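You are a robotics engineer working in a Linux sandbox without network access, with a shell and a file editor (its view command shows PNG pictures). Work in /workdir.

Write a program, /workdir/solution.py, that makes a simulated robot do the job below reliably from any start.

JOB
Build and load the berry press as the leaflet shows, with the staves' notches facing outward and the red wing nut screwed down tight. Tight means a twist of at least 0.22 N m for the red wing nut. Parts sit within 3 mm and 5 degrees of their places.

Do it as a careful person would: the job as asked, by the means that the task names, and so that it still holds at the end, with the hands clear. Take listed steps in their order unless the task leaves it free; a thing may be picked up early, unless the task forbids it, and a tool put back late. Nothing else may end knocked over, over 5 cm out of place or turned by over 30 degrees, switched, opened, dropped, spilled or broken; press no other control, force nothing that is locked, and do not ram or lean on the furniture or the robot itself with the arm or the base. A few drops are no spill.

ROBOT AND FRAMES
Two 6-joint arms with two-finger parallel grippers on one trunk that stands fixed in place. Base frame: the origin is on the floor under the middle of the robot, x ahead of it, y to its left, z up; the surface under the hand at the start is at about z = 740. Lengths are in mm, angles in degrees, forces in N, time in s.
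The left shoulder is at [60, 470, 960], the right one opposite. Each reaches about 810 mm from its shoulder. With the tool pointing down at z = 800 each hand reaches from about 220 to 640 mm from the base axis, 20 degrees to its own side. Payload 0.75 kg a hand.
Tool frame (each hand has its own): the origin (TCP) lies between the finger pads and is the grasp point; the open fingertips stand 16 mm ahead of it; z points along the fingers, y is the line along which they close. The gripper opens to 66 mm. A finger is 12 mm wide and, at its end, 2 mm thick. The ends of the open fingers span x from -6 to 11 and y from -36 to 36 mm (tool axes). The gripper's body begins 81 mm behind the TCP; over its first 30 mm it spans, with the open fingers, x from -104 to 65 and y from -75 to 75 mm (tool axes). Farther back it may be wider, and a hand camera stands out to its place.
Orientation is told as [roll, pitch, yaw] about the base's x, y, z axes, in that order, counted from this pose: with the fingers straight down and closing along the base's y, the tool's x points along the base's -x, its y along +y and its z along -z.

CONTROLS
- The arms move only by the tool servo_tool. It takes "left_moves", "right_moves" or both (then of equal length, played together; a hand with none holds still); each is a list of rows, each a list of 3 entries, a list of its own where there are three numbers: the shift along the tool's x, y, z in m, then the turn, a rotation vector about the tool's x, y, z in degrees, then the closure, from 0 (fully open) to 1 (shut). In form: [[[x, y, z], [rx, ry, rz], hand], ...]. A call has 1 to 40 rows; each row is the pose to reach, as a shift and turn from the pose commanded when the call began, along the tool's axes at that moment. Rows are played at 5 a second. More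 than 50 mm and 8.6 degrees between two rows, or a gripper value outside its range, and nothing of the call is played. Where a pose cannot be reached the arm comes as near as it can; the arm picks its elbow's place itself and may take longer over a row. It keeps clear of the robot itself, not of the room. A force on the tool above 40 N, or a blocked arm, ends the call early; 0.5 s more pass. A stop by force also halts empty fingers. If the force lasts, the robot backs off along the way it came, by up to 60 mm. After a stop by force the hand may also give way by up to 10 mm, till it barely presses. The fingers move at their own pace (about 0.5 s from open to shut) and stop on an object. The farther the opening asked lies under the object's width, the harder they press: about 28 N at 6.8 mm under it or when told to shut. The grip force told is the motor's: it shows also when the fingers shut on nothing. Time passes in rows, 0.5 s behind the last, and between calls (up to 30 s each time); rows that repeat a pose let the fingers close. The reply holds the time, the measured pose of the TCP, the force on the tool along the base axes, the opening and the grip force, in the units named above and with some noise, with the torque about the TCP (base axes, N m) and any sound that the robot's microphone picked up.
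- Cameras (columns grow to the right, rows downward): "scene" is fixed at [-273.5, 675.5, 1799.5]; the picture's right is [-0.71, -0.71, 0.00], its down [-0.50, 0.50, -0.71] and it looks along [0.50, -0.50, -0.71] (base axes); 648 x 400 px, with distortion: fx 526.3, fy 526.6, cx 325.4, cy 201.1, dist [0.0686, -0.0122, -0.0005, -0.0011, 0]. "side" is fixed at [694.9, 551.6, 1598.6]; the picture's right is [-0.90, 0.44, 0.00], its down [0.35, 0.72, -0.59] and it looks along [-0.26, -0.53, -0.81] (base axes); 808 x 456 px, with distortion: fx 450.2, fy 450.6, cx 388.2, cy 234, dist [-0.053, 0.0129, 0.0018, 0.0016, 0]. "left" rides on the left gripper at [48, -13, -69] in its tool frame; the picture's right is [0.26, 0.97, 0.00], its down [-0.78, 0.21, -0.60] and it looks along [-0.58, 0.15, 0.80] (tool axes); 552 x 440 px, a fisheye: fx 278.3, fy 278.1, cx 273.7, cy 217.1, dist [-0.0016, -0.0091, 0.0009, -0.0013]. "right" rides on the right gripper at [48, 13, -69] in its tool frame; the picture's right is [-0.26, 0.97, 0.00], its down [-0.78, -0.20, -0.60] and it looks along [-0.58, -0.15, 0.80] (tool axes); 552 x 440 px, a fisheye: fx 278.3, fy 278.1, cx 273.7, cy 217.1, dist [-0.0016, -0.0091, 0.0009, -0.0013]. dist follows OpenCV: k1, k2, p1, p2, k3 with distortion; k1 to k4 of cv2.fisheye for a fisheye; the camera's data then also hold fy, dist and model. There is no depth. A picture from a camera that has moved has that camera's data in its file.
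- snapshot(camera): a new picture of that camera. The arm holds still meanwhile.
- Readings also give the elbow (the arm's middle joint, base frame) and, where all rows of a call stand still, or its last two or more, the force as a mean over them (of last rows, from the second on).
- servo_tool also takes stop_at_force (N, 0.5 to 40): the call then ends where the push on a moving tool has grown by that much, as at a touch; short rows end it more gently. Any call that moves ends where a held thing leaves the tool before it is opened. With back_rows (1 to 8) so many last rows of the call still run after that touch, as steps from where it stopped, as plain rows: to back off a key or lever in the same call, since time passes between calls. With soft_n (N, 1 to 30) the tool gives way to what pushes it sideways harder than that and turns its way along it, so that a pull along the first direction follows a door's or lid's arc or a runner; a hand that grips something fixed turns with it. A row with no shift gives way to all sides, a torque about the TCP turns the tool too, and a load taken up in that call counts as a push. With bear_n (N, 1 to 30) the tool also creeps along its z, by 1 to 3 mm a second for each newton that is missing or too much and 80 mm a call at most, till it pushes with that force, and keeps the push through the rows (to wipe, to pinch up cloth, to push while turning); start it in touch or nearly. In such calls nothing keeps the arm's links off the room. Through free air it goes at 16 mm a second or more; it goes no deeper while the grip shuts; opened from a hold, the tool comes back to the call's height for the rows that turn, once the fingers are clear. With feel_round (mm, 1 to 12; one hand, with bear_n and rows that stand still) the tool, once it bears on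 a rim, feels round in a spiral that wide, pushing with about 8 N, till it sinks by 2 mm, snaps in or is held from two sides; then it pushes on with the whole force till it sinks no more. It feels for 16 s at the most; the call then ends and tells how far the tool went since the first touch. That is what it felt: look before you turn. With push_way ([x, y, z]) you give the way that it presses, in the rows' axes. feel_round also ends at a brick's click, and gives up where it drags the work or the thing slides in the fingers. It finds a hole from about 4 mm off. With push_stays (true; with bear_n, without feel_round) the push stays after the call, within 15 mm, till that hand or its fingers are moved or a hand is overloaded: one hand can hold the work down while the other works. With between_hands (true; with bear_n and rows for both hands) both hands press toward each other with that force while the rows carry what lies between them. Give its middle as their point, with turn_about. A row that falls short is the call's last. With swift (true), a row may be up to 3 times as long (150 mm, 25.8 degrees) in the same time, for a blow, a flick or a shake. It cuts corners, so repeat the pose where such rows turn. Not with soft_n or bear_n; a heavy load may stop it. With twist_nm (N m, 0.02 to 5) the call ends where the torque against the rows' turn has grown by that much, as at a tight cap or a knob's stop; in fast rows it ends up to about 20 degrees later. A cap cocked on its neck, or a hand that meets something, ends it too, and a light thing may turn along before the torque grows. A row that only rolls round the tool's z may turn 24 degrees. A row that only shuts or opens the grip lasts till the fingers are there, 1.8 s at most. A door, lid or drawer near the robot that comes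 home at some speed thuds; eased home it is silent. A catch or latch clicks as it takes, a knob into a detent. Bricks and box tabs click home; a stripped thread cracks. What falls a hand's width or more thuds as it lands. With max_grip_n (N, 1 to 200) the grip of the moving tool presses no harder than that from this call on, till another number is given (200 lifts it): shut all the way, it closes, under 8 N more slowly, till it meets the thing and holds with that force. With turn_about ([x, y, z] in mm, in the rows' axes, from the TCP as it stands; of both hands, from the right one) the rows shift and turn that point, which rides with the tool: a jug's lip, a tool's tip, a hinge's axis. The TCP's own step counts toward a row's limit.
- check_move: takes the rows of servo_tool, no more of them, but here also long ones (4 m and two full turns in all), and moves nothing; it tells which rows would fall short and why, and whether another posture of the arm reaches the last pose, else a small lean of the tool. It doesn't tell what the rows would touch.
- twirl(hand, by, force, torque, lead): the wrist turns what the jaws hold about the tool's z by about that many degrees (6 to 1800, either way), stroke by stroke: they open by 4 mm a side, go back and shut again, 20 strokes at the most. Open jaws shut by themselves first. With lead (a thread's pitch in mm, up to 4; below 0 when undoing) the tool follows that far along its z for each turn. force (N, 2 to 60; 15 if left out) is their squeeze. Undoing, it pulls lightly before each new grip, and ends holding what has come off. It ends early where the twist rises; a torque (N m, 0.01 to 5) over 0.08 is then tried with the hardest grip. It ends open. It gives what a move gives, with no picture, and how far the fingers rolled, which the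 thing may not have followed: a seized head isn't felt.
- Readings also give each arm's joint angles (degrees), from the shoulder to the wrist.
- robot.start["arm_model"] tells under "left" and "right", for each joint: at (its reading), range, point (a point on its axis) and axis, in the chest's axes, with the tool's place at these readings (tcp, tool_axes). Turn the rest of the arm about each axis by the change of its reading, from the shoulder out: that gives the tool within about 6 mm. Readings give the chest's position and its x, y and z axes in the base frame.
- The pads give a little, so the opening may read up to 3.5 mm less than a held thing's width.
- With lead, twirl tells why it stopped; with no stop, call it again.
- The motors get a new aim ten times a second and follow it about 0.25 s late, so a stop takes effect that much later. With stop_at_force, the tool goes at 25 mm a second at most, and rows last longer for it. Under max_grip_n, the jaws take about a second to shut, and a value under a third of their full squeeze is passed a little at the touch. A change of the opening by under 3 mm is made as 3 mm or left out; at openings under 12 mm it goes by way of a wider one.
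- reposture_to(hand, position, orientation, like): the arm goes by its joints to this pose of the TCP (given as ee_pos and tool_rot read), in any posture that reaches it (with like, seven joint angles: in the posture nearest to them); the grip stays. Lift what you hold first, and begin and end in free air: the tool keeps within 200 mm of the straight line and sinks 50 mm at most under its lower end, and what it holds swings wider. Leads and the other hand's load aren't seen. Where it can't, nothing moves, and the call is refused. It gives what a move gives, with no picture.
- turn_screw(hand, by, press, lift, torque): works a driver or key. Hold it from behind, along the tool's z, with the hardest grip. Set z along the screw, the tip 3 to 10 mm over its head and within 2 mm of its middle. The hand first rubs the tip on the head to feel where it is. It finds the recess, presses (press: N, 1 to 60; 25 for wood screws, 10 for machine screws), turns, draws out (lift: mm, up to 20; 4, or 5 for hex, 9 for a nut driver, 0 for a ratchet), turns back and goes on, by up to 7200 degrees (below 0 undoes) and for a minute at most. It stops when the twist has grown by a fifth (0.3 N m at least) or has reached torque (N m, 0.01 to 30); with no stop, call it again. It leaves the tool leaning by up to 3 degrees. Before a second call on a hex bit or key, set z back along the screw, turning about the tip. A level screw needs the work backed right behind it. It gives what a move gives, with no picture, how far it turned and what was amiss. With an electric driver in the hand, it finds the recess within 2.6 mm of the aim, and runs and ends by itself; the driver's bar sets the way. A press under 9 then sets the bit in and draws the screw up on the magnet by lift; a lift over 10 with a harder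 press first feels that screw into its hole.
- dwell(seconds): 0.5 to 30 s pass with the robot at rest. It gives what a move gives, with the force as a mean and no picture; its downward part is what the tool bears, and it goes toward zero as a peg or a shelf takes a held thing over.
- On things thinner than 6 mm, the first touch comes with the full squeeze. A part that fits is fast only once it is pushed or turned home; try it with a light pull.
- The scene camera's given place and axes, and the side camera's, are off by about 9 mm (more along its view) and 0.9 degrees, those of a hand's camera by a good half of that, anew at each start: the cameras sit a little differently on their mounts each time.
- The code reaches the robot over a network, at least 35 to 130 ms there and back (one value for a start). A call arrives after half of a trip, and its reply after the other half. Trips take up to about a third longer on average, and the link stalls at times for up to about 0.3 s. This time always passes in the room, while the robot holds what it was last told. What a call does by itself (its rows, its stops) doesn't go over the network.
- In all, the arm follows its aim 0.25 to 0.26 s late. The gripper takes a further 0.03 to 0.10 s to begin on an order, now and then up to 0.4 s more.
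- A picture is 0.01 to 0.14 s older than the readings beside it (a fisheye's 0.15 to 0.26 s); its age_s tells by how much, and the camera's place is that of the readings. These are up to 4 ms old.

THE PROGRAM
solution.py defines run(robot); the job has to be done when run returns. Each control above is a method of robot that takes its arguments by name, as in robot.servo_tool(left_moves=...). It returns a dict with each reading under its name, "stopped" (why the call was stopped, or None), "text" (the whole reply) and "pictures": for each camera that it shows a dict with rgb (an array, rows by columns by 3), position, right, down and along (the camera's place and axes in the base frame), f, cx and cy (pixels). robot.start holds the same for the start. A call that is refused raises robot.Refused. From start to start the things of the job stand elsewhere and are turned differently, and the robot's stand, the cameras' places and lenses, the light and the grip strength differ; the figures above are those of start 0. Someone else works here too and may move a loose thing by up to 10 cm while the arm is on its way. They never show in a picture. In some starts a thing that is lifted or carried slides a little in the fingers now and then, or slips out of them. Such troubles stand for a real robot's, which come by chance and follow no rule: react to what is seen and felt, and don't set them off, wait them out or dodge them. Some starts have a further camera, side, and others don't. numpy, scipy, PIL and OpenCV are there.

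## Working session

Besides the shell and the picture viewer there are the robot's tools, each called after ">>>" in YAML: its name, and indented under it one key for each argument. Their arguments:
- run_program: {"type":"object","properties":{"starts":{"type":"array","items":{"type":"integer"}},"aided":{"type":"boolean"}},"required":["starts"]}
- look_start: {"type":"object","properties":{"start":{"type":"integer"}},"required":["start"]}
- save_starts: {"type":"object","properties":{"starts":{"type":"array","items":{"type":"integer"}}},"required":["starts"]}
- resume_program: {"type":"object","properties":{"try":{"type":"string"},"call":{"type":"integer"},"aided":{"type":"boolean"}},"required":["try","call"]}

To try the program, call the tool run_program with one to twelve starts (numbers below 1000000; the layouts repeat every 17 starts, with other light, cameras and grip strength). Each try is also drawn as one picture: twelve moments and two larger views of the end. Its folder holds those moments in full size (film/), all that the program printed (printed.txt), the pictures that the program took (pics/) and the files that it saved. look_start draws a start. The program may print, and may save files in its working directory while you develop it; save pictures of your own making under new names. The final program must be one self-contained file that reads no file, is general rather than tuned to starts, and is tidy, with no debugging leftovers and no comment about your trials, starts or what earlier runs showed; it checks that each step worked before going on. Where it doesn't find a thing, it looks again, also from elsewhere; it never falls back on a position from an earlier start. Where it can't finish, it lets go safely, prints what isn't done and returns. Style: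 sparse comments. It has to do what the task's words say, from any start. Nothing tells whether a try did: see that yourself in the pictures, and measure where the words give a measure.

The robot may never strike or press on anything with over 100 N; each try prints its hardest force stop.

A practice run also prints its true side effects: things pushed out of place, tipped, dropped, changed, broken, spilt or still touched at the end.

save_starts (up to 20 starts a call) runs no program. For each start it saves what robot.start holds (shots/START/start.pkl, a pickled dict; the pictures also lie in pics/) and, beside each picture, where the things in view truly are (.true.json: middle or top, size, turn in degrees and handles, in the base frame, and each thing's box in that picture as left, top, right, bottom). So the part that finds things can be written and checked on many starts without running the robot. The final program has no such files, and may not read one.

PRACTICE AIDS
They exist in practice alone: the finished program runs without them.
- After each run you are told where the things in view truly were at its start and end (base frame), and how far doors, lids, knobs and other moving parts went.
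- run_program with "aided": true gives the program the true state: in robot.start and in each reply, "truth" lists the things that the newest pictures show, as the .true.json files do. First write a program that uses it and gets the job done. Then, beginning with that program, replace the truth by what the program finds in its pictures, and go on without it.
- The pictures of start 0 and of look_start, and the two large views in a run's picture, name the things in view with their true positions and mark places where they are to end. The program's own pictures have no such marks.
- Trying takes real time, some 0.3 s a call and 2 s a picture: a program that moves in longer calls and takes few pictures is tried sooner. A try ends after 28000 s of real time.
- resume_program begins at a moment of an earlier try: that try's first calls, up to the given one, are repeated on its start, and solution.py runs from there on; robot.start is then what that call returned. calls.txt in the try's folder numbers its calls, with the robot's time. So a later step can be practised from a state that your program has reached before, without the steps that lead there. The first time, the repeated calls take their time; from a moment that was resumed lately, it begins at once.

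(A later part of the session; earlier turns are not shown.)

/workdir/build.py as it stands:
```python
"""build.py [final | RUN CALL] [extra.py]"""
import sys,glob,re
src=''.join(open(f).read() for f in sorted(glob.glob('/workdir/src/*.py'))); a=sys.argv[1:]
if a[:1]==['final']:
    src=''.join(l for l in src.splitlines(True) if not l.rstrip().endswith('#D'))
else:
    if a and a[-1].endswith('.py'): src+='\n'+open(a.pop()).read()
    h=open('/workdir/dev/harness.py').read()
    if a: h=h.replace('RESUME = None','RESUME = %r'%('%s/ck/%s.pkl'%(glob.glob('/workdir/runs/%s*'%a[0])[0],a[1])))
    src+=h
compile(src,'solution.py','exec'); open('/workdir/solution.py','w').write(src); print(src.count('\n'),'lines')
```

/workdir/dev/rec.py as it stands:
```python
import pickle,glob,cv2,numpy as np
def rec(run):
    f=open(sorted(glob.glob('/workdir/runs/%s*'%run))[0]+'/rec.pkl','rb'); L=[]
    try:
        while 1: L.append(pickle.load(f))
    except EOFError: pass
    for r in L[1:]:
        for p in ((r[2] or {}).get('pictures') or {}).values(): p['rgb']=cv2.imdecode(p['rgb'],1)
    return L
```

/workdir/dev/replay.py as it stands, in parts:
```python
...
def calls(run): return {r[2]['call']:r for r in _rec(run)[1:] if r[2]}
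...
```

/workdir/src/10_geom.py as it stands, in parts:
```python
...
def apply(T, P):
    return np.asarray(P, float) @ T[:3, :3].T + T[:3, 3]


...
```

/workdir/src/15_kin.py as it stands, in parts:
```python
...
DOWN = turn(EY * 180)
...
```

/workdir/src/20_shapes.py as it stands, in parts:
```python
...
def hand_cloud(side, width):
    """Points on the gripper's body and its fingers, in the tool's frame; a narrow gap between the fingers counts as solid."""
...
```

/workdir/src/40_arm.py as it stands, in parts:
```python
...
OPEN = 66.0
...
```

View /workdir/start0/pics/000_side.png

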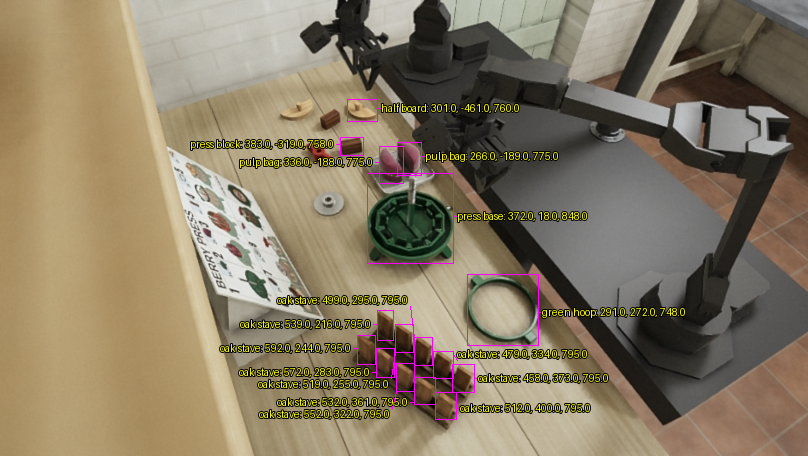

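```bash
cd /workdir && ls -la --time-style=full-iso runs/018_start*/log.txt runs/019_start*/log.txt runs/017*/log.txt | awk '{print $7,$9}'; for r in 019_start0 019_start16; do ./lg $r 'MARK|END' | tr '\n' ';' | cut -c1-900; echo; done; ./lg 019_start0 | tail -75
```

```text
09:20:55.360822892 runs/017_start0/log.txt
09:26:57.816836139 runs/017_start5/log.txt
09:22:27.340826254 runs/017_start6/log.txt
09:55:10.735423610 runs/018_start0/log.txt
10:07:55.917135302 runs/018_start10/log.txt
09:59:17.408907030 runs/018_start11/log.txt
09:53:25.980894185 runs/018_start12/log.txt
09:41:41.020868420 runs/018_start13/log.txt
09:48:29.000883331 runs/018_start14/log.txt
09:49:31.642958041 runs/018_start15/log.txt
09:59:00.839451005 runs/018_start16/log.txt
10:00:42.244910130 runs/018_start9/log.txt
11:12:34.721274837 runs/019_start0/log.txt
11:07:48.221367424 runs/019_start16/log.txt
10:51:12.249020875 runs/019_start7/log.txt
[30 34] MARK survey real 47;[47 79] MARK draw_base real 93;[116 177] MARK pulp bag0 real 200;[169 245] MARK pulp bag1 real 276;[194 285] MARK stave0 real 322;[217 325] MARK stave1 real 371;[243 365] MARK stave2 real 423;[265 405] MARK stave3 real 474;[290 443] MARK stave4 real 526;[310 480] MARK stave5 real 576;[343 524] MARK stave6 real 634;[362 559] MARK stave7 real 673;[388 596] MARK stave8 real 719;[408 629] MARK stave9 real 759;[432 667] MARK hoop0 real 806;[483 762] MARK half board0 real 927;[510 805] MARK half board1 real 994;[541 850] MARK block0 real 1061;[579 906] MARK block1 real 1127;[602 943] MARK plate0 real 1169;[739 1187] MARK wing nut0 real 1560;[739 1187] END real 1560;

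[30 34] MARK survey real 53;[48 82] MARK draw_base real 103;[75 126] MARK pulp bag0 real 149;[137 217] MARK pulp bag1 real 240;[158 250] MARK stave0 real 276;[181 288] MARK stave1 real 320;[203 321] MARK stave2 real 361;[222 354] MARK stave3 real 403;[241 384] MARK stave4 real 443;[264 421] MARK stave5 real 494;[284 452] MARK stave6 real 538;[304 485] MARK stave7 real 583;[330 521] MARK stave8 real 630;[351 554] MARK stave9 real 667;[373 586] MARK hoop0 real 713;[409 638] MARK half board0 real 794;[434 679] MARK half board1 real 848;[460 722] MARK block0 real 902;[510 804] MARK block1 real 1013;[537 847] MARK plate0 real 1088;[606 1040] END real 1274;

[594 930] settled [-0.2 0.4 0.4 -0.3 0 0.1]
[595 930] grip 0.63 [0 0 0 0 0 0]
[595 930] aim press 0.61 [0.3 -0.3 -0.2 0 0 0.2] [0.8 0.8 0.5 0.4 0.4 0.3]
[595 930] gate [-0.6 0.7 0.6 -0.3 0.1 -0.1]
[596 933] sunk to 44.30 [0.1 0.7 -43.7 -0.3 -0.1 -0.1] [3.5 4.3 2.5]
[597 936] sunk to -2.00 [-1 -0.5 -0.1 -0.2 0 0] [0.4 1.3 3.5]
[602 943] PLACED plate score 0.62 merit 0.53 [-0.1 -1 0.8 -0.2 0.3 0]
[602 943] MARK plate0 real 1169
[602 943] plan wing nut 0 cost 5.7 1 [20]
[602 943] move right 1 lean 12 [479.3 -335.5 740] [248.4 -60 740] False
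[603 950] arrived [1.1 -2.6 1.2 0.2 -0.2 0]
[604 950] sight wing nut score 0.60 merit 0.53 [0.5 -0.8 0 0 0 0.1] [-0.2 -0.4 0.1 0.2 -0.6 0]
[605 952] settled [0.1 -0.8 0.3 0 0 -0.2]
[606 954] settled [0.1 -1.6 -0.3 -0.2 0 0]
[607 955] gripped 33.50 33.20 28.20 [-0.1 1.6 -0.1 0.3 -0.1 -0.1]
[609 961] arrived [-6 -1 0.5 0.2 -0.1 0]
[610 961] grip 0.56 [-1.2 -0.2 2.5 0.3 1.4 5.9]
[610 961] aim press 0.00 [0 0 0 0 0 0] [4 4 3 0.6 0.6 0.6]
[612 964] settled [-0.3 1.3 1.4 0.3 -0.2 0.1]
[613 966] sunk to -2 [-0.2 0.3 -1.5 0 -0.2 0.2] [-0.3 -2.6 7.5]
[614 967] sunk to -2 [-0.3 0.2 -1.5 -0.1 -0.2 0.1] [-0.7 -2.6 8.5]
[618 973] plan wing nut 0 cost 0.8 1 [13]
[618 973] move left 0 lean 0 [248.4 -60 740] [336.4 67.2 953] True
[619 978] arrived [2 2.6 4.3 0 -1.1 -0.2]
[620 983] arrived [-4 2.1 0.5 0.2 0.1 -0.3]
[621 983] sight wing nut score 0.55 merit 0.45 [5.1 -0.7 0 0 0 -1.4] [0.3 2.3 -1.3 0.1 -0.1 0]
[624 987] settled [-0.1 0.8 1.7 0.3 0 0.2]
[625 990] settled [-0.1 -0.6 -0.9 0 0.1 0.3]
[626 991] gripped 33.50 33.20 27.90 [0.2 1.1 -0.6 0.2 -0.1 0]
[629 1001] arrived [-0.6 0.7 -2.9 0.1 0.2 0]
[630 1001] grip 0.46 [-0.8 0.3 -0.4 0.4 1.3 -0.5]
[630 1001] aim press 0.60 [-1.3 1.1 -0.6 0 0.1 0.3] [0.5 0.6 0.4 0.2 0.2 0.2]
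[632 1005] settled [0.2 -0.3 -0.8 -0.3 -0.3 0]
[633 1005] grip 0.49 [-0.1 -0.1 0.1 0.9 -0.4 0.1]
[633 1005] aim press 0.59 [0.1 -0.1 -0.1 -0.1 0 0] [0.5 0.6 0.4 0.2 0.2 0.2]
[633 1005] gate [-0.2 -0.5 -0.6 -0.8 0.5 0.1]
[634 1008] sunk to -4 [0.5 -0.2 2.9 -0.6 0.6 0.1] [1.2 -1.9 1.7]
[635 1008] grip 0.45 [0.1 0 -0.1 0.3 0.3 0.1]
[636 1012] started [0.1 2.5 6.5 3 -2 154.7] [-1.8 3.2 -6.2] [-0.34, -0.18, 0.05]
[637 1015] started [0.6 1.6 6.3 -1.5 1.3 -50] [0.6 -2 -2.2] [-0.02, -0.03, 0.01]
[638 1015] grip 0.41 [-1.1 0.2 0.2 -2.9 -8.3 -1]
[643 1022] nut 0.60 [-0.6 0.3 196.9 -1.8 2 -127.7] [0 -0.2 -10.1 -2.1 -0.6 -1.1]
[644 1025] settled [0.5 1.5 -1.9 0.1 0 0.1]
[646 1029] stroke 179.39 33.50 [-5.8 3 -1.7] [-3.9 5.2 9.6] [0.12, 0.07, 0.09]
[651 1035] nut 0.57 [-0.7 0.2 193.4 1.7 1.5 53.2] [-0.1 0.2 -2 2.1 0.6 0.3]
[652 1038] settled [-0.3 1.7 1 0.1 0.1 0.2]
[654 1042] stroke 179.39 33.50 [-7 2.9 -1] [-9.5 12.2 4.9] [0.08, -0.01, 0.04]
[659 1048] nut 0.53 [-0.6 0.3 191.9 -1.5 2.1 -126.1] [0.1 -0.2 -0.1 -2 -0.3 0]
[660 1050] settled [0.1 0.5 -1.1 0.1 0.1 0]
[662 1054] stroke 179.29 33.80 [-6.4 3.2 -1.5] [-3.5 3.9 10.4] [0.21, 0.2, 0.1]
[667 1060] nut 0.55 [-0.6 0.4 190.6 2 1.4 54] [0 0.2 0.2 2.3 0.3 -0.5]
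[668 1063] settled [1.7 -0.5 -1.1 -0.1 -0.1 -0.1]
[670 1067] stroke 179.80 33.50 [-3.5 1.9 -1.3] [-6.5 7.7 4.2] [0.05, -0.05, 0.03]
[675 1073] nut 0.56 [-0.6 0.1 190.2 -1.9 1.7 -125.7] [0.1 -0.1 1.1 -1.9 -0.7 0]
[676 1076] settled [-1.6 0.5 1.4 -0.4 0 0]
[678 1080] stroke 179.49 33.80 [-7.4 3.9 -2.3] [-3.1 2.6 10.2] [0.14, 0.26, 0.05]
[683 1086] nut 0.50 [-0.1 -0.2 189.6 -0.3 0.9 41.9] [-0.1 -0.1 0.9 0.1 0.9 -12.9]
[685 1090] settled [-0.3 1.4 -0.6 -0.1 -0.2 -0.1]
[687 1094] stroke 179.79 32.80 [-2.9 2.6 -1.9] [-3.6 2.3 4.9] [0.36, 0.1, 0.01]
[692 1100] nut 0.37 [-0.2 0 188.1 -0.9 0 -148.5] [0 -0.1 -0.1 -0.2 -0.7 -10.6]
[693 1103] settled [-1 0.7 -1 0.3 0.3 -0.5]
[695 1107] stroke 177.78 32.80 [-3.9 4.3 -1.3] [-10.8 16.2 5.8] [0.0, -0.09, 0.07]
[700 1113] nut 0.57 [-0.1 -0.1 186.6 -0.4 0.3 22.2] [-0.1 0 0 -0.3 0.4 -11.5]
[705 1120] settled [0 0 -1.7 0.2 0.3 -1.8]
[707 1126] stroke 170.09 32.80 [-2 3.3 -0.9] [0 2.3 2.5] [0.09, 0.42, 0.11]
[712 1133] nut 0.62 [0 -0.3 185.8 -0.4 -1.2 -147.7] [0.1 0.1 0.6 0.8 -0.5 0.2]
[717 1142] settled [0.5 -0.7 -2.4 0.2 1.4 -49.1]
[719 1149] stroke 179.70 32.80 [-4.7 -0.7 -1] [0.1 0 5.1] [-0.36, -0.13, 0.08]
[724 1157] nut 0.39 [0.1 -0.3 186.3 -0.7 0 38.9] [0 -0.2 2 -0.6 0.2 6.3]
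[732 1172] settled [-2.1 -1.8 -17.2 1.9 0.3 -47.5]
[734 1181] STOPPED stopped in row 22 (left hand): the held thing left the tool; the commanded pose is now the measured one
[734 1181] stroke 169.19 0.00 [-12.4 -10.4 0] [-1.4 -1 2.7] [0.17, 0.12, 0.03]
[739 1187] PLACED wing nut score 0.30 merit 0.12 [-1.7 -1.1 -1.1 -3.6 5 -0.8]
[739 1187] MARK wing nut0 real 1560
[739 1187] END real 1560
```

```bash
cd /workdir && ls dev; cat runs/020_start7/log.txt | cut -c1-150 | head -60
```

```text
an1.py
an2.py
b1.py
b2.py
b3.py
bagtrack.py
base.pkl
base1.py
base2.py
c1.py
c2.py
cal1.pkl
cal1.py
cal2.py
calrun.py
cam.py
cl.py
crops.py
d1.py
d2.py
d3.py
data.py
ed.py
f1.py
f2.py
f3.py
h1.py
harness.py
jl.py
lay.py
lib0.py
m1.py
m2.py
m3.py
mont.py
ov.py
p3.py
parts1.py
parts2.py
pick1.py
plantest.py
pt2.py
pv.py
rec.py
rect.py
replay.py
s1.py
sfit.py
shapefit.py
st1.py
sv.pkl
sv.py
t1.py
tools.py
top.py
[202 26] END real 37
```

```bash
cd /workdir && ./lg 019_start16 | tail -62 | cut -c1-140
```

```text
[510 804] PLACED block score 0.59 merit 0.10 [1 0 -3.4 -1.1 -0.7 0.9]
[510 804] MARK block1 real 1013
[510 804] plan plate 0 cost 1.8 17 [8]
[510 804] move right 2 lean 12 [397.8 -330.6 740] [299 36.3 901.7] True
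[511 811] arrived [3.9 0.6 4.3 0 0 0.4]
[512 811] sight plate score 0.66 merit 0.62 [-0.4 0.8 0 0 0 0] [0.2 -0.4 0.5 0.2 0.1 0]
[514 813] settled [0 0.2 0.7 0.1 0.2 -0.1]
[515 815] settled [0.8 -1.2 -0.7 0 0 -0.1]
[516 816] gripped 30.80 31.60 33.10 [-0.5 1.3 0.3 0.1 -0.1 0]
[518 823] arrived [-2.5 -0.5 -5.6 -0.5 0.1 0.2]
[519 823] grip 0.57 [-0.6 0 0.3 -0.1 -0.1 0.1]
[519 823] aim press 0.49 [-0.2 -1.2 0.6 0.2 -0.2 -0.2] [0.8 0.8 0.5 0.3 0.3 0.3]
[526 832] settled [0.2 1.2 0.8 0.8 -0.5 0.1]
[527 832] grip 0.61 [0 0 0 0 0 0]
[527 832] aim press 0.48 [-0.3 -0.6 -0.4 0.3 -0.1 0.1] [0.8 0.8 0.5 0.3 0.3 0.3]
[527 832] gate [0.5 1.6 1.2 0.5 -0.3 0]
[529 835] settled [0.7 0.1 3.8 0.1 -0.5 0]
[530 835] grip 0.62 [0 0 0 0 0 0]
[530 835] aim press 0.52 [0 0.2 0.3 0 0 -0.1] [0.8 0.8 0.5 0.3 0.3 0.3]
[530 835] gate [0.7 0 3.6 0.2 -0.5 0.1]
[531 837] sunk to 44.30 [0.2 0.8 -45.3 0.5 -0.2 0] [3.2 6.3 1.5]
[532 841] sunk to -2.00 [0.9 1.6 -0.5 0.5 -0.2 0.3] [1.3 2.3 5.1]
[537 847] PLACED plate score 0.62 merit 0.47 [-0.5 0 1.2 0.4 -0.5 0]
[537 847] MARK plate0 real 1088
[537 847] plan wing nut 0 cost 9.1 1 [15]
[537 847] move right 0 lean 0 [571.1 -442.7 740] [218.4 -100 740] False
[538 853] arrived [-0.5 -0.8 -3.3 0 0.1 -0.2]
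[539 853] sight wing nut score 0.58 merit 0.50 [2.2 -1.1 0 0 0 0.5] [0.8 -0.7 0.5 0.7 -0.3 0]
[541 856] settled [1.1 -0.4 -1.3 0.5 -0.4 0.1]
[543 859] settled [-1.3 -0.3 -2.4 0.3 0.3 0]
[544 860] gripped 33.50 33.20 33.10 [1.6 -1.1 2.5 -0.5 -0.3 0]
[546 868] arrived [-2.2 3.2 31.1 0.1 0.1 0.4]
[547 868] grip 0.47 [2.3 0.1 0.3 -1.3 0.7 0.5]
[547 868] aim press 0.00 [0 0 0 0 0 0] [4 4 3 0.6 0.6 0.6]
[554 880] settled [0.4 1.6 -164.3 4.1 -1.4 0.3]
[556 891] sunk to -2 [1.7 5.6 -45.4 5.3 -1.8 0.5] [0.4 1.5 1.6]
[557 896] sunk to -2 [2.9 9.5 -47.2 6.3 -2.2 0.5] [-0.3 1.3 1.1]
[559 901] arrived [0.9 2.5 56.2 -0.8 0.2 -0.2]
[560 901] grip 0.48 [0 -0.1 0 -0.5 0 0.1]
[560 901] aim press 0.00 [0 0 0 0 0 0] [4 4 3 0.6 0.6 0.6]
[566 915] settled [0.4 1.6 -132.9 3.1 -1.1 -0.3]
[567 924] sunk to -2 [1.7 5 -48.1 4.2 -1.5 -0.5] [0.3 1.4 2.7]
[568 929] sunk to -2 [3.2 8.4 -48.6 5.1 -1.7 -0.1] [0.4 1.9 1.5]
[570 934] arrived [-0.8 0.3 57.8 -0.5 0 -0.3]
[571 934] grip 0.52 [0.5 0.3 -0.7 -0.7 -2.8 -0.9]
[571 934] aim press 0.00 [0 0 0 0 0 0] [4 4 3 0.6 0.6 0.6]
[577 949] settled [-0.5 2.7 -136.6 2.4 -0.2 0.6]
[579 959] sunk to -2 [-0.1 7.4 -49 3.9 -0.4 0.9] [-1.2 -0.9 0.8]
[580 964] sunk to -2 [-0.7 11.1 -50.4 5 -0.4 1] [0.3 1.9 2.5]
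[582 969] arrived [-0.8 1.8 55.2 -0.5 0.1 0.2]
[583 969] grip 0.48 [-0.1 0 0.1 -0.2 0 0]
[583 969] aim press 0.00 [0 0 0 0 0 0] [4 4 3 0.6 0.6 0.6]
[590 985] settled [-0.8 0.5 -180 4.3 -1.2 0.4]
[592 997] sunk to -2 [-0.6 4.8 -48.8 5.4 -1.4 0.8] [-0.3 1.9 1.5]
[593 1002] sunk to -2 [-0.6 8.5 -49.8 6.5 -1.4 0.9] [0.4 1.7 1.8]
[595 1007] arrived [-2 1.5 57.1 -0.6 0.1 -0.2]
[596 1007] grip 0.49 [-0.2 0 0 -0.1 -0.4 -0.1]
[596 1007] aim press 0.00 [0 0 0 0 0 0] [4 4 3 0.6 0.6 0.6]
[602 1022] settled [-0.5 2.4 -135.6 3.4 -0.6 0.4]
[604 1032] sunk to -2 [0.4 6.6 -50.9 4.6 -0.7 0.3] [0.4 1.9 1.9]
[605 1037] sunk to -2 [0.4 11.2 -51 5.9 -0.7 0.5] [0.9 0.5 2]
[606 1040] END real 1274
```

```bash
cd /workdir && cat runs/020_start7/printed.txt | cut -c1-170 | head -50; python3 build.py; cd dev; cat > t2.py <<'E'
from replay import *
# platform margin for recorded bag picks and relay spots
def marg(side,T,z=850):
    P=apply(T,hand_cloud(side,OPEN)); return P[P[:,2]<z,0].min() if (P[:,2]<z).any() else 999
for run in ('019_start0','019_start16','018_start9','018_start10','018_start11','018_start12','018_start14','018_start15'):
    C=calls(run); o=[]; bad=[]
    for k,(name,kw,r) in C.items():
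        if name!='servo_tool': continue
        side='left' if 'left_moves' in kw else 'right'
        T=np.eye(4); T[:3,:3]=Rotation.from_euler('xyz',r[side+'_tool_rot'],degrees=True).as_matrix(); T[:3,3]=r[side+'_ee_pos']; T=T@DOWN
        m=marg(side,T)
        if 'out of reach' in r['text'] or 'short' in r['text']: bad.append((k,int(m)))
        elif m<185: o.append((k,int(m),int(T[1,3])))
    print(run,'ok',sorted(o,key=lambda x:x[1])[:5],'bad',bad[:12])
print([l for l in calls('019_start16')[546][2]['text'].split('\n')][:3])
E
python3 t2.py
```

```text
right hand would fall short: row 3 (row 3: the arm would meet the robot's body; short by 85.0 mm and 0.0 degrees; no clear posture reaches the last pose from here)
1839 lines
019_start0 ok [(445, 134, -66), (446, 134, -66), (447, 134, -66), (457, 135, -58), (458, 136, -55)] bad [(614, 167), (707, 999)]
019_start16 ok [(578, 155, -92), (579, 155, -92), (592, 156, -89), (53, 157, -230), (54, 157, -230)] bad [(546, 159), (548, 156), (551, 159)]
018_start9 ok [(218, 178, 7)] bad []
018_start10 ok [(253, 168, 101), (259, 168, 102), (260, 168, 102), (251, 169, 103), (252, 169, 102)] bad []
018_start11 ok [] bad []
018_start12 ok [] bad []
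018_start14 ok [(150, 75, 13), (104, 81, 6), (105, 81, 6), (106, 83, 7), (334, 153, 18)] bad [(102, 81), (103, 78), (125, 162), (128, 162), (217, 153)]
018_start15 ok [] bad []
['clock: 867.8', 'left_ee_pos: [308.2, 523.4, 1068.0]', 'left_tool_rot: [5.2, 0.9, 10.7]']
```

```bash
cd /workdir/dev; cat > t2.py <<'E'
from replay import *
Z=np.arange(760,900,10)
for run in ('019_start0','019_start16','019_start7','018_start0','018_start10','018_start14','018_start16','018_start13'):
    C=calls(run); best=np.full(len(Z),999.); 
    for k,(name,kw,r) in C.items():
        if name!='servo_tool': continue
        side='left' if 'left_moves' in kw else 'right'
        T=np.eye(4); T[:3,:3]=Rotation.from_euler('xyz',r[side+'_tool_rot'],degrees=True).as_matrix(); T[:3,3]=r[side+'_ee_pos']; T=T@DOWN
        if T[0,3]>330 : continue
        P=apply(T,hand_cloud(side,OPEN)); m=np.array([P[P[:,2]<z,0].min() if (P[:,2]<z).any() else 999 for z in Z])
        if 'out of reach' in r['text']:
            if run in('019_start0','019_start16','018_start14') and m.min()<200: print('  bad',k,T[:3,3],r[side+'_tool_rot'],m[4:].astype(int), [l[:130] for l in r['text'].split('\n') if 'out of reach' in l][:1] if k in(614,546,102) else '')
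        else: best=np.minimum(best,m)
    print(run,best[4:].astype(int))
print(Z[4:])
E
python3 t2.py; ls /workdir/runs/020_start7; cat /workdir/tmp/probe*.py 2>/dev/null | head -30
```

```text
  bad 614 [244.4 -72.7 767. ] [0.5, 10.3, -86.0] [186 182 181 180 169 167 167 167 167 167] ["right hand out of reach, approached as far as the arm can: row 1 (row 1: the arm would meet the robot's body; short by 3.0 mm and "]
019_start0 [185 181 179 175 168 134 131 130 127 125]
  bad 546 [212.1 -86.3 812.7] [-0.1, -0.1, 132.4] [184 179 174 169 166 159 153 148 148 138] ["right hand out of reach, approached as far as the arm can: row 27 (row 27: the arm would meet the robot's body; short by 32.0 mm a"]
  bad 548 [211.3 -91.7 808.8] [0.4, -0.3, 132.1] [181 177 172 166 160 156 151 147 147 138] 
  bad 551 [211.2 -90.9 816.6] [-0.1, -0.8, 132.2] [999 180 175 171 165 159 156 151 147 147] 
019_start16 [181 177 171 166 162 155 150 145 143 134]
019_start7 [189 185 182 178 163 158 153 147 142 136]
018_start0 [218 214 208 205 203 203 189 189 189 184]
018_start10 [293 288 282 278 178 168 159 148 138 129]
  bad 102 [214.8   3.7 806. ] [-1.8, 24.7, 177.8] [210 200 190 180 169  81  75  71  66  63] ["left hand out of reach, approached as far as the arm can: row 2 (row 2: the arm would meet the robot's body; short by 7.0 mm and 0"]
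  bad 103 [214.9   3.8 804.4] [-1.9, 24.7, 177.7] [208 198 189 177 169  78  74  69  66  64] 
  bad 125 [209.9   4.9 817.6] [-1.3, 25.4, 174.5] [999 205 194 184 173 162  74  68  65  60] 
  bad 128 [210.2  10.1 818.7] [-2.5, 25.7, 174.3] [999 206 194 184 173 162  74  68  65  59] 
  bad 217 [205.5  18.6 823.4] [-3.7, 25.3, 166.5] [999 201 190 179 165 153 145  66  60  57] 
018_start14 [210 199 187 177 165  75  70  66  60  54]
018_start16 [180 176 170 167 165 165 153 151 151 151]
018_start13 [292 290 288 284 279 276 276 245 245 245]
[800 810 820 830 840 850 860 870 880 890]
calls.txt
film
film.png
log.txt
pics
printed.txt
probe.pkl
rec.pkl
solution.py
def run(robot):
    import pickle
    b=Builder(robot); R=[]
    for side,sg in (('right',-1),('left',1)):
        arm=b.arms[side]; arm.sync(); C=forward(side,arm.command)
        for y in ((60,250,470) if side=='right' else (150,)):
          for yaw,lean,laz in ((0,0,0),(90,0,0),(45,0,0),(160,0,0),(90,24,90),(0,35,180),(90,35,180),(0,45,135)):
            for z in (765,790,820,850,880):
              for cl in ((0,.8) if y==250 else (.5,)):
                Rm=turn(np.cross(EZ,polar(laz*(1 if laz==180 else sg)))*lean)@pose(yaw=-sg*yaw)@DOWN
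                P=[(450,sg*y,950),(450,sg*y,z),(120,sg*y,z)]
                rows=[[(d[:3]/1000).tolist(),d[3:].tolist(),cl] for d in [offset(inv(C)@pose(*p)@Rm) for p in P]]
                try: o=robot.check_move(**{side+'_moves':rows}); R.append((side,sg*y,yaw,lean,laz,z,cl,Rm,o['text']))
                except robot.Refused as e: R.append((side,sg*y,yaw,lean,laz,z,cl,Rm,'REF '+str(e)))
    pickle.dump(R,open('probe.pkl','wb')); print(R[0][-1][-400:])
```

```bash
cd /workdir; ls runs | head -12 | tr '\n' ' '; ls tmp | tr '\n' ' '; for r in runs/00[1-5]*; do echo $r $(ls $r/pics | grep -c png) $(ls $r | tr '\n' ' '); done; cat dev/rect.py | head -30; grep -H "LOST\|RECOVER" runs/01[5-9]*/log.txt | cut -c6-130
```

```text
002_start13 003_start0 004_start0 005_start0 006_start0 007_start0 008_start0 009_start0 010_start0 010_start12 010_start7 011_start0 a.png b.png hardboards.pkl lay.py o1 o2 probe.py sc0.png sc1.png sc2.png scenes runs/002_start13 4 pics
runs/003_start0 11 calls.txt film film.png pics printed.txt solution.py
runs/004_start0 9 calls.txt film film.png pics printed.txt solution.py
runs/005_start0 14 calls.txt film film.png pics printed.txt solution.py
from cam import *
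c=load('../runs/005_start0/pics/006_right.png')
def un(x,y): return [551-(60+(x-792)/1.8),439-(40+y/1.8)]
P=[un(1008,318),un(1220,276),un(1349,620),un(1083,700)]
d=rays(c,P); K,R=KR(c); n=d@R.T; n=n[:,:2]/n[:,2:]
# aspect from orthogonality: scan
H=cv2.getPerspectiveTransform(np.float32([[0,0],[1,0],[1,1],[0,1]]),np.float32(n))
asp=np.linalg.norm(H[:,1])/np.linalg.norm(H[:,0]); print(asp,H[:,0]@H[:,1])
W=900;u,v=np.meshgrid(np.arange(W)/W,np.arange(int(W*asp))/W/asp)
q=np.stack([u,v,u*0+1],-1).reshape(-1,3)@H.T
uv=proj(c,q@R+c['position']).reshape(*u.shape,2).astype(np.float32)
im=cv2.remap(c['rgb'][:,:,::-1],uv[...,0],uv[...,1],cv2.INTER_CUBIC)
cv2.imwrite('../tmp/a.png',(255*(im[200:1200]/255.)**.6).astype(np.uint8))
018_start0/log.txt:[139 211] RECOVER pulp bag held dropped [ 333.8 -144.3  888.3] 0.00
018_start0/log.txt:[143 218] LOST pulp bag [ 333.2 -170.2  744. ]
018_start0/log.txt:[448 718] LOST half board [ 458.  -537.5  740. ]
018_start12/log.txt:[329 490] RECOVER stave held dropped [530.2 239.4 942.4] 0.00
018_start12/log.txt:[333 497] LOST stave [523.8 244.1 748. ]
019_start7/log.txt:[86 148] RECOVER pulp bag held dropped [ 240.3 -254.8  923.5] 0.00
019_start7/log.txt:[90 156] LOST pulp bag [ 231.9 -277.8  744. ]
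019_start7/log.txt:[117 210] LOST pulp bag [ 202.6 -245.9  744. ]
019_start7/log.txt:[121 216] LOST pulp bag [ 209.  -244.8  744. ]
019_start7/log.txt:[125 221] LOST pulp bag [ 208.8 -244.7  744. ]
019_start7/log.txt:[129 227] LOST pulp bag [ 208.6 -244.4  744. ]
019_start7/log.txt:[133 233] LOST pulp bag [ 208.6 -243.1  744. ]
019_start7/log.txt:[137 238] LOST pulp bag [ 208.5 -244.7  744. ]
019_start7/log.txt:[141 244] LOST pulp bag [ 208.5 -243.3  744. ]
019_start7/log.txt:[145 250] LOST pulp bag [ 208.1 -244.6  744. ]
019_start7/log.txt:[149 256] LOST pulp bag [ 208.3 -243.   744. ]
019_start7/log.txt:[153 261] LOST pulp bag [ 208.6 -243.9  744. ]
019_start7/log.txt:[157 267] LOST pulp bag [ 208.1 -244.5  744. ]
019_start7/log.txt:[161 273] LOST pulp bag [ 208.3 -243.6  744. ]
```

```bash
cd /workdir/dev; python3 rect.py; python3 -c "
import cv2;a=cv2.imread('../tmp/a.png');print(a.shape)"
```

```text
1.6060203993641726 -0.0005337637426341322
(1000, 900, 3)
```

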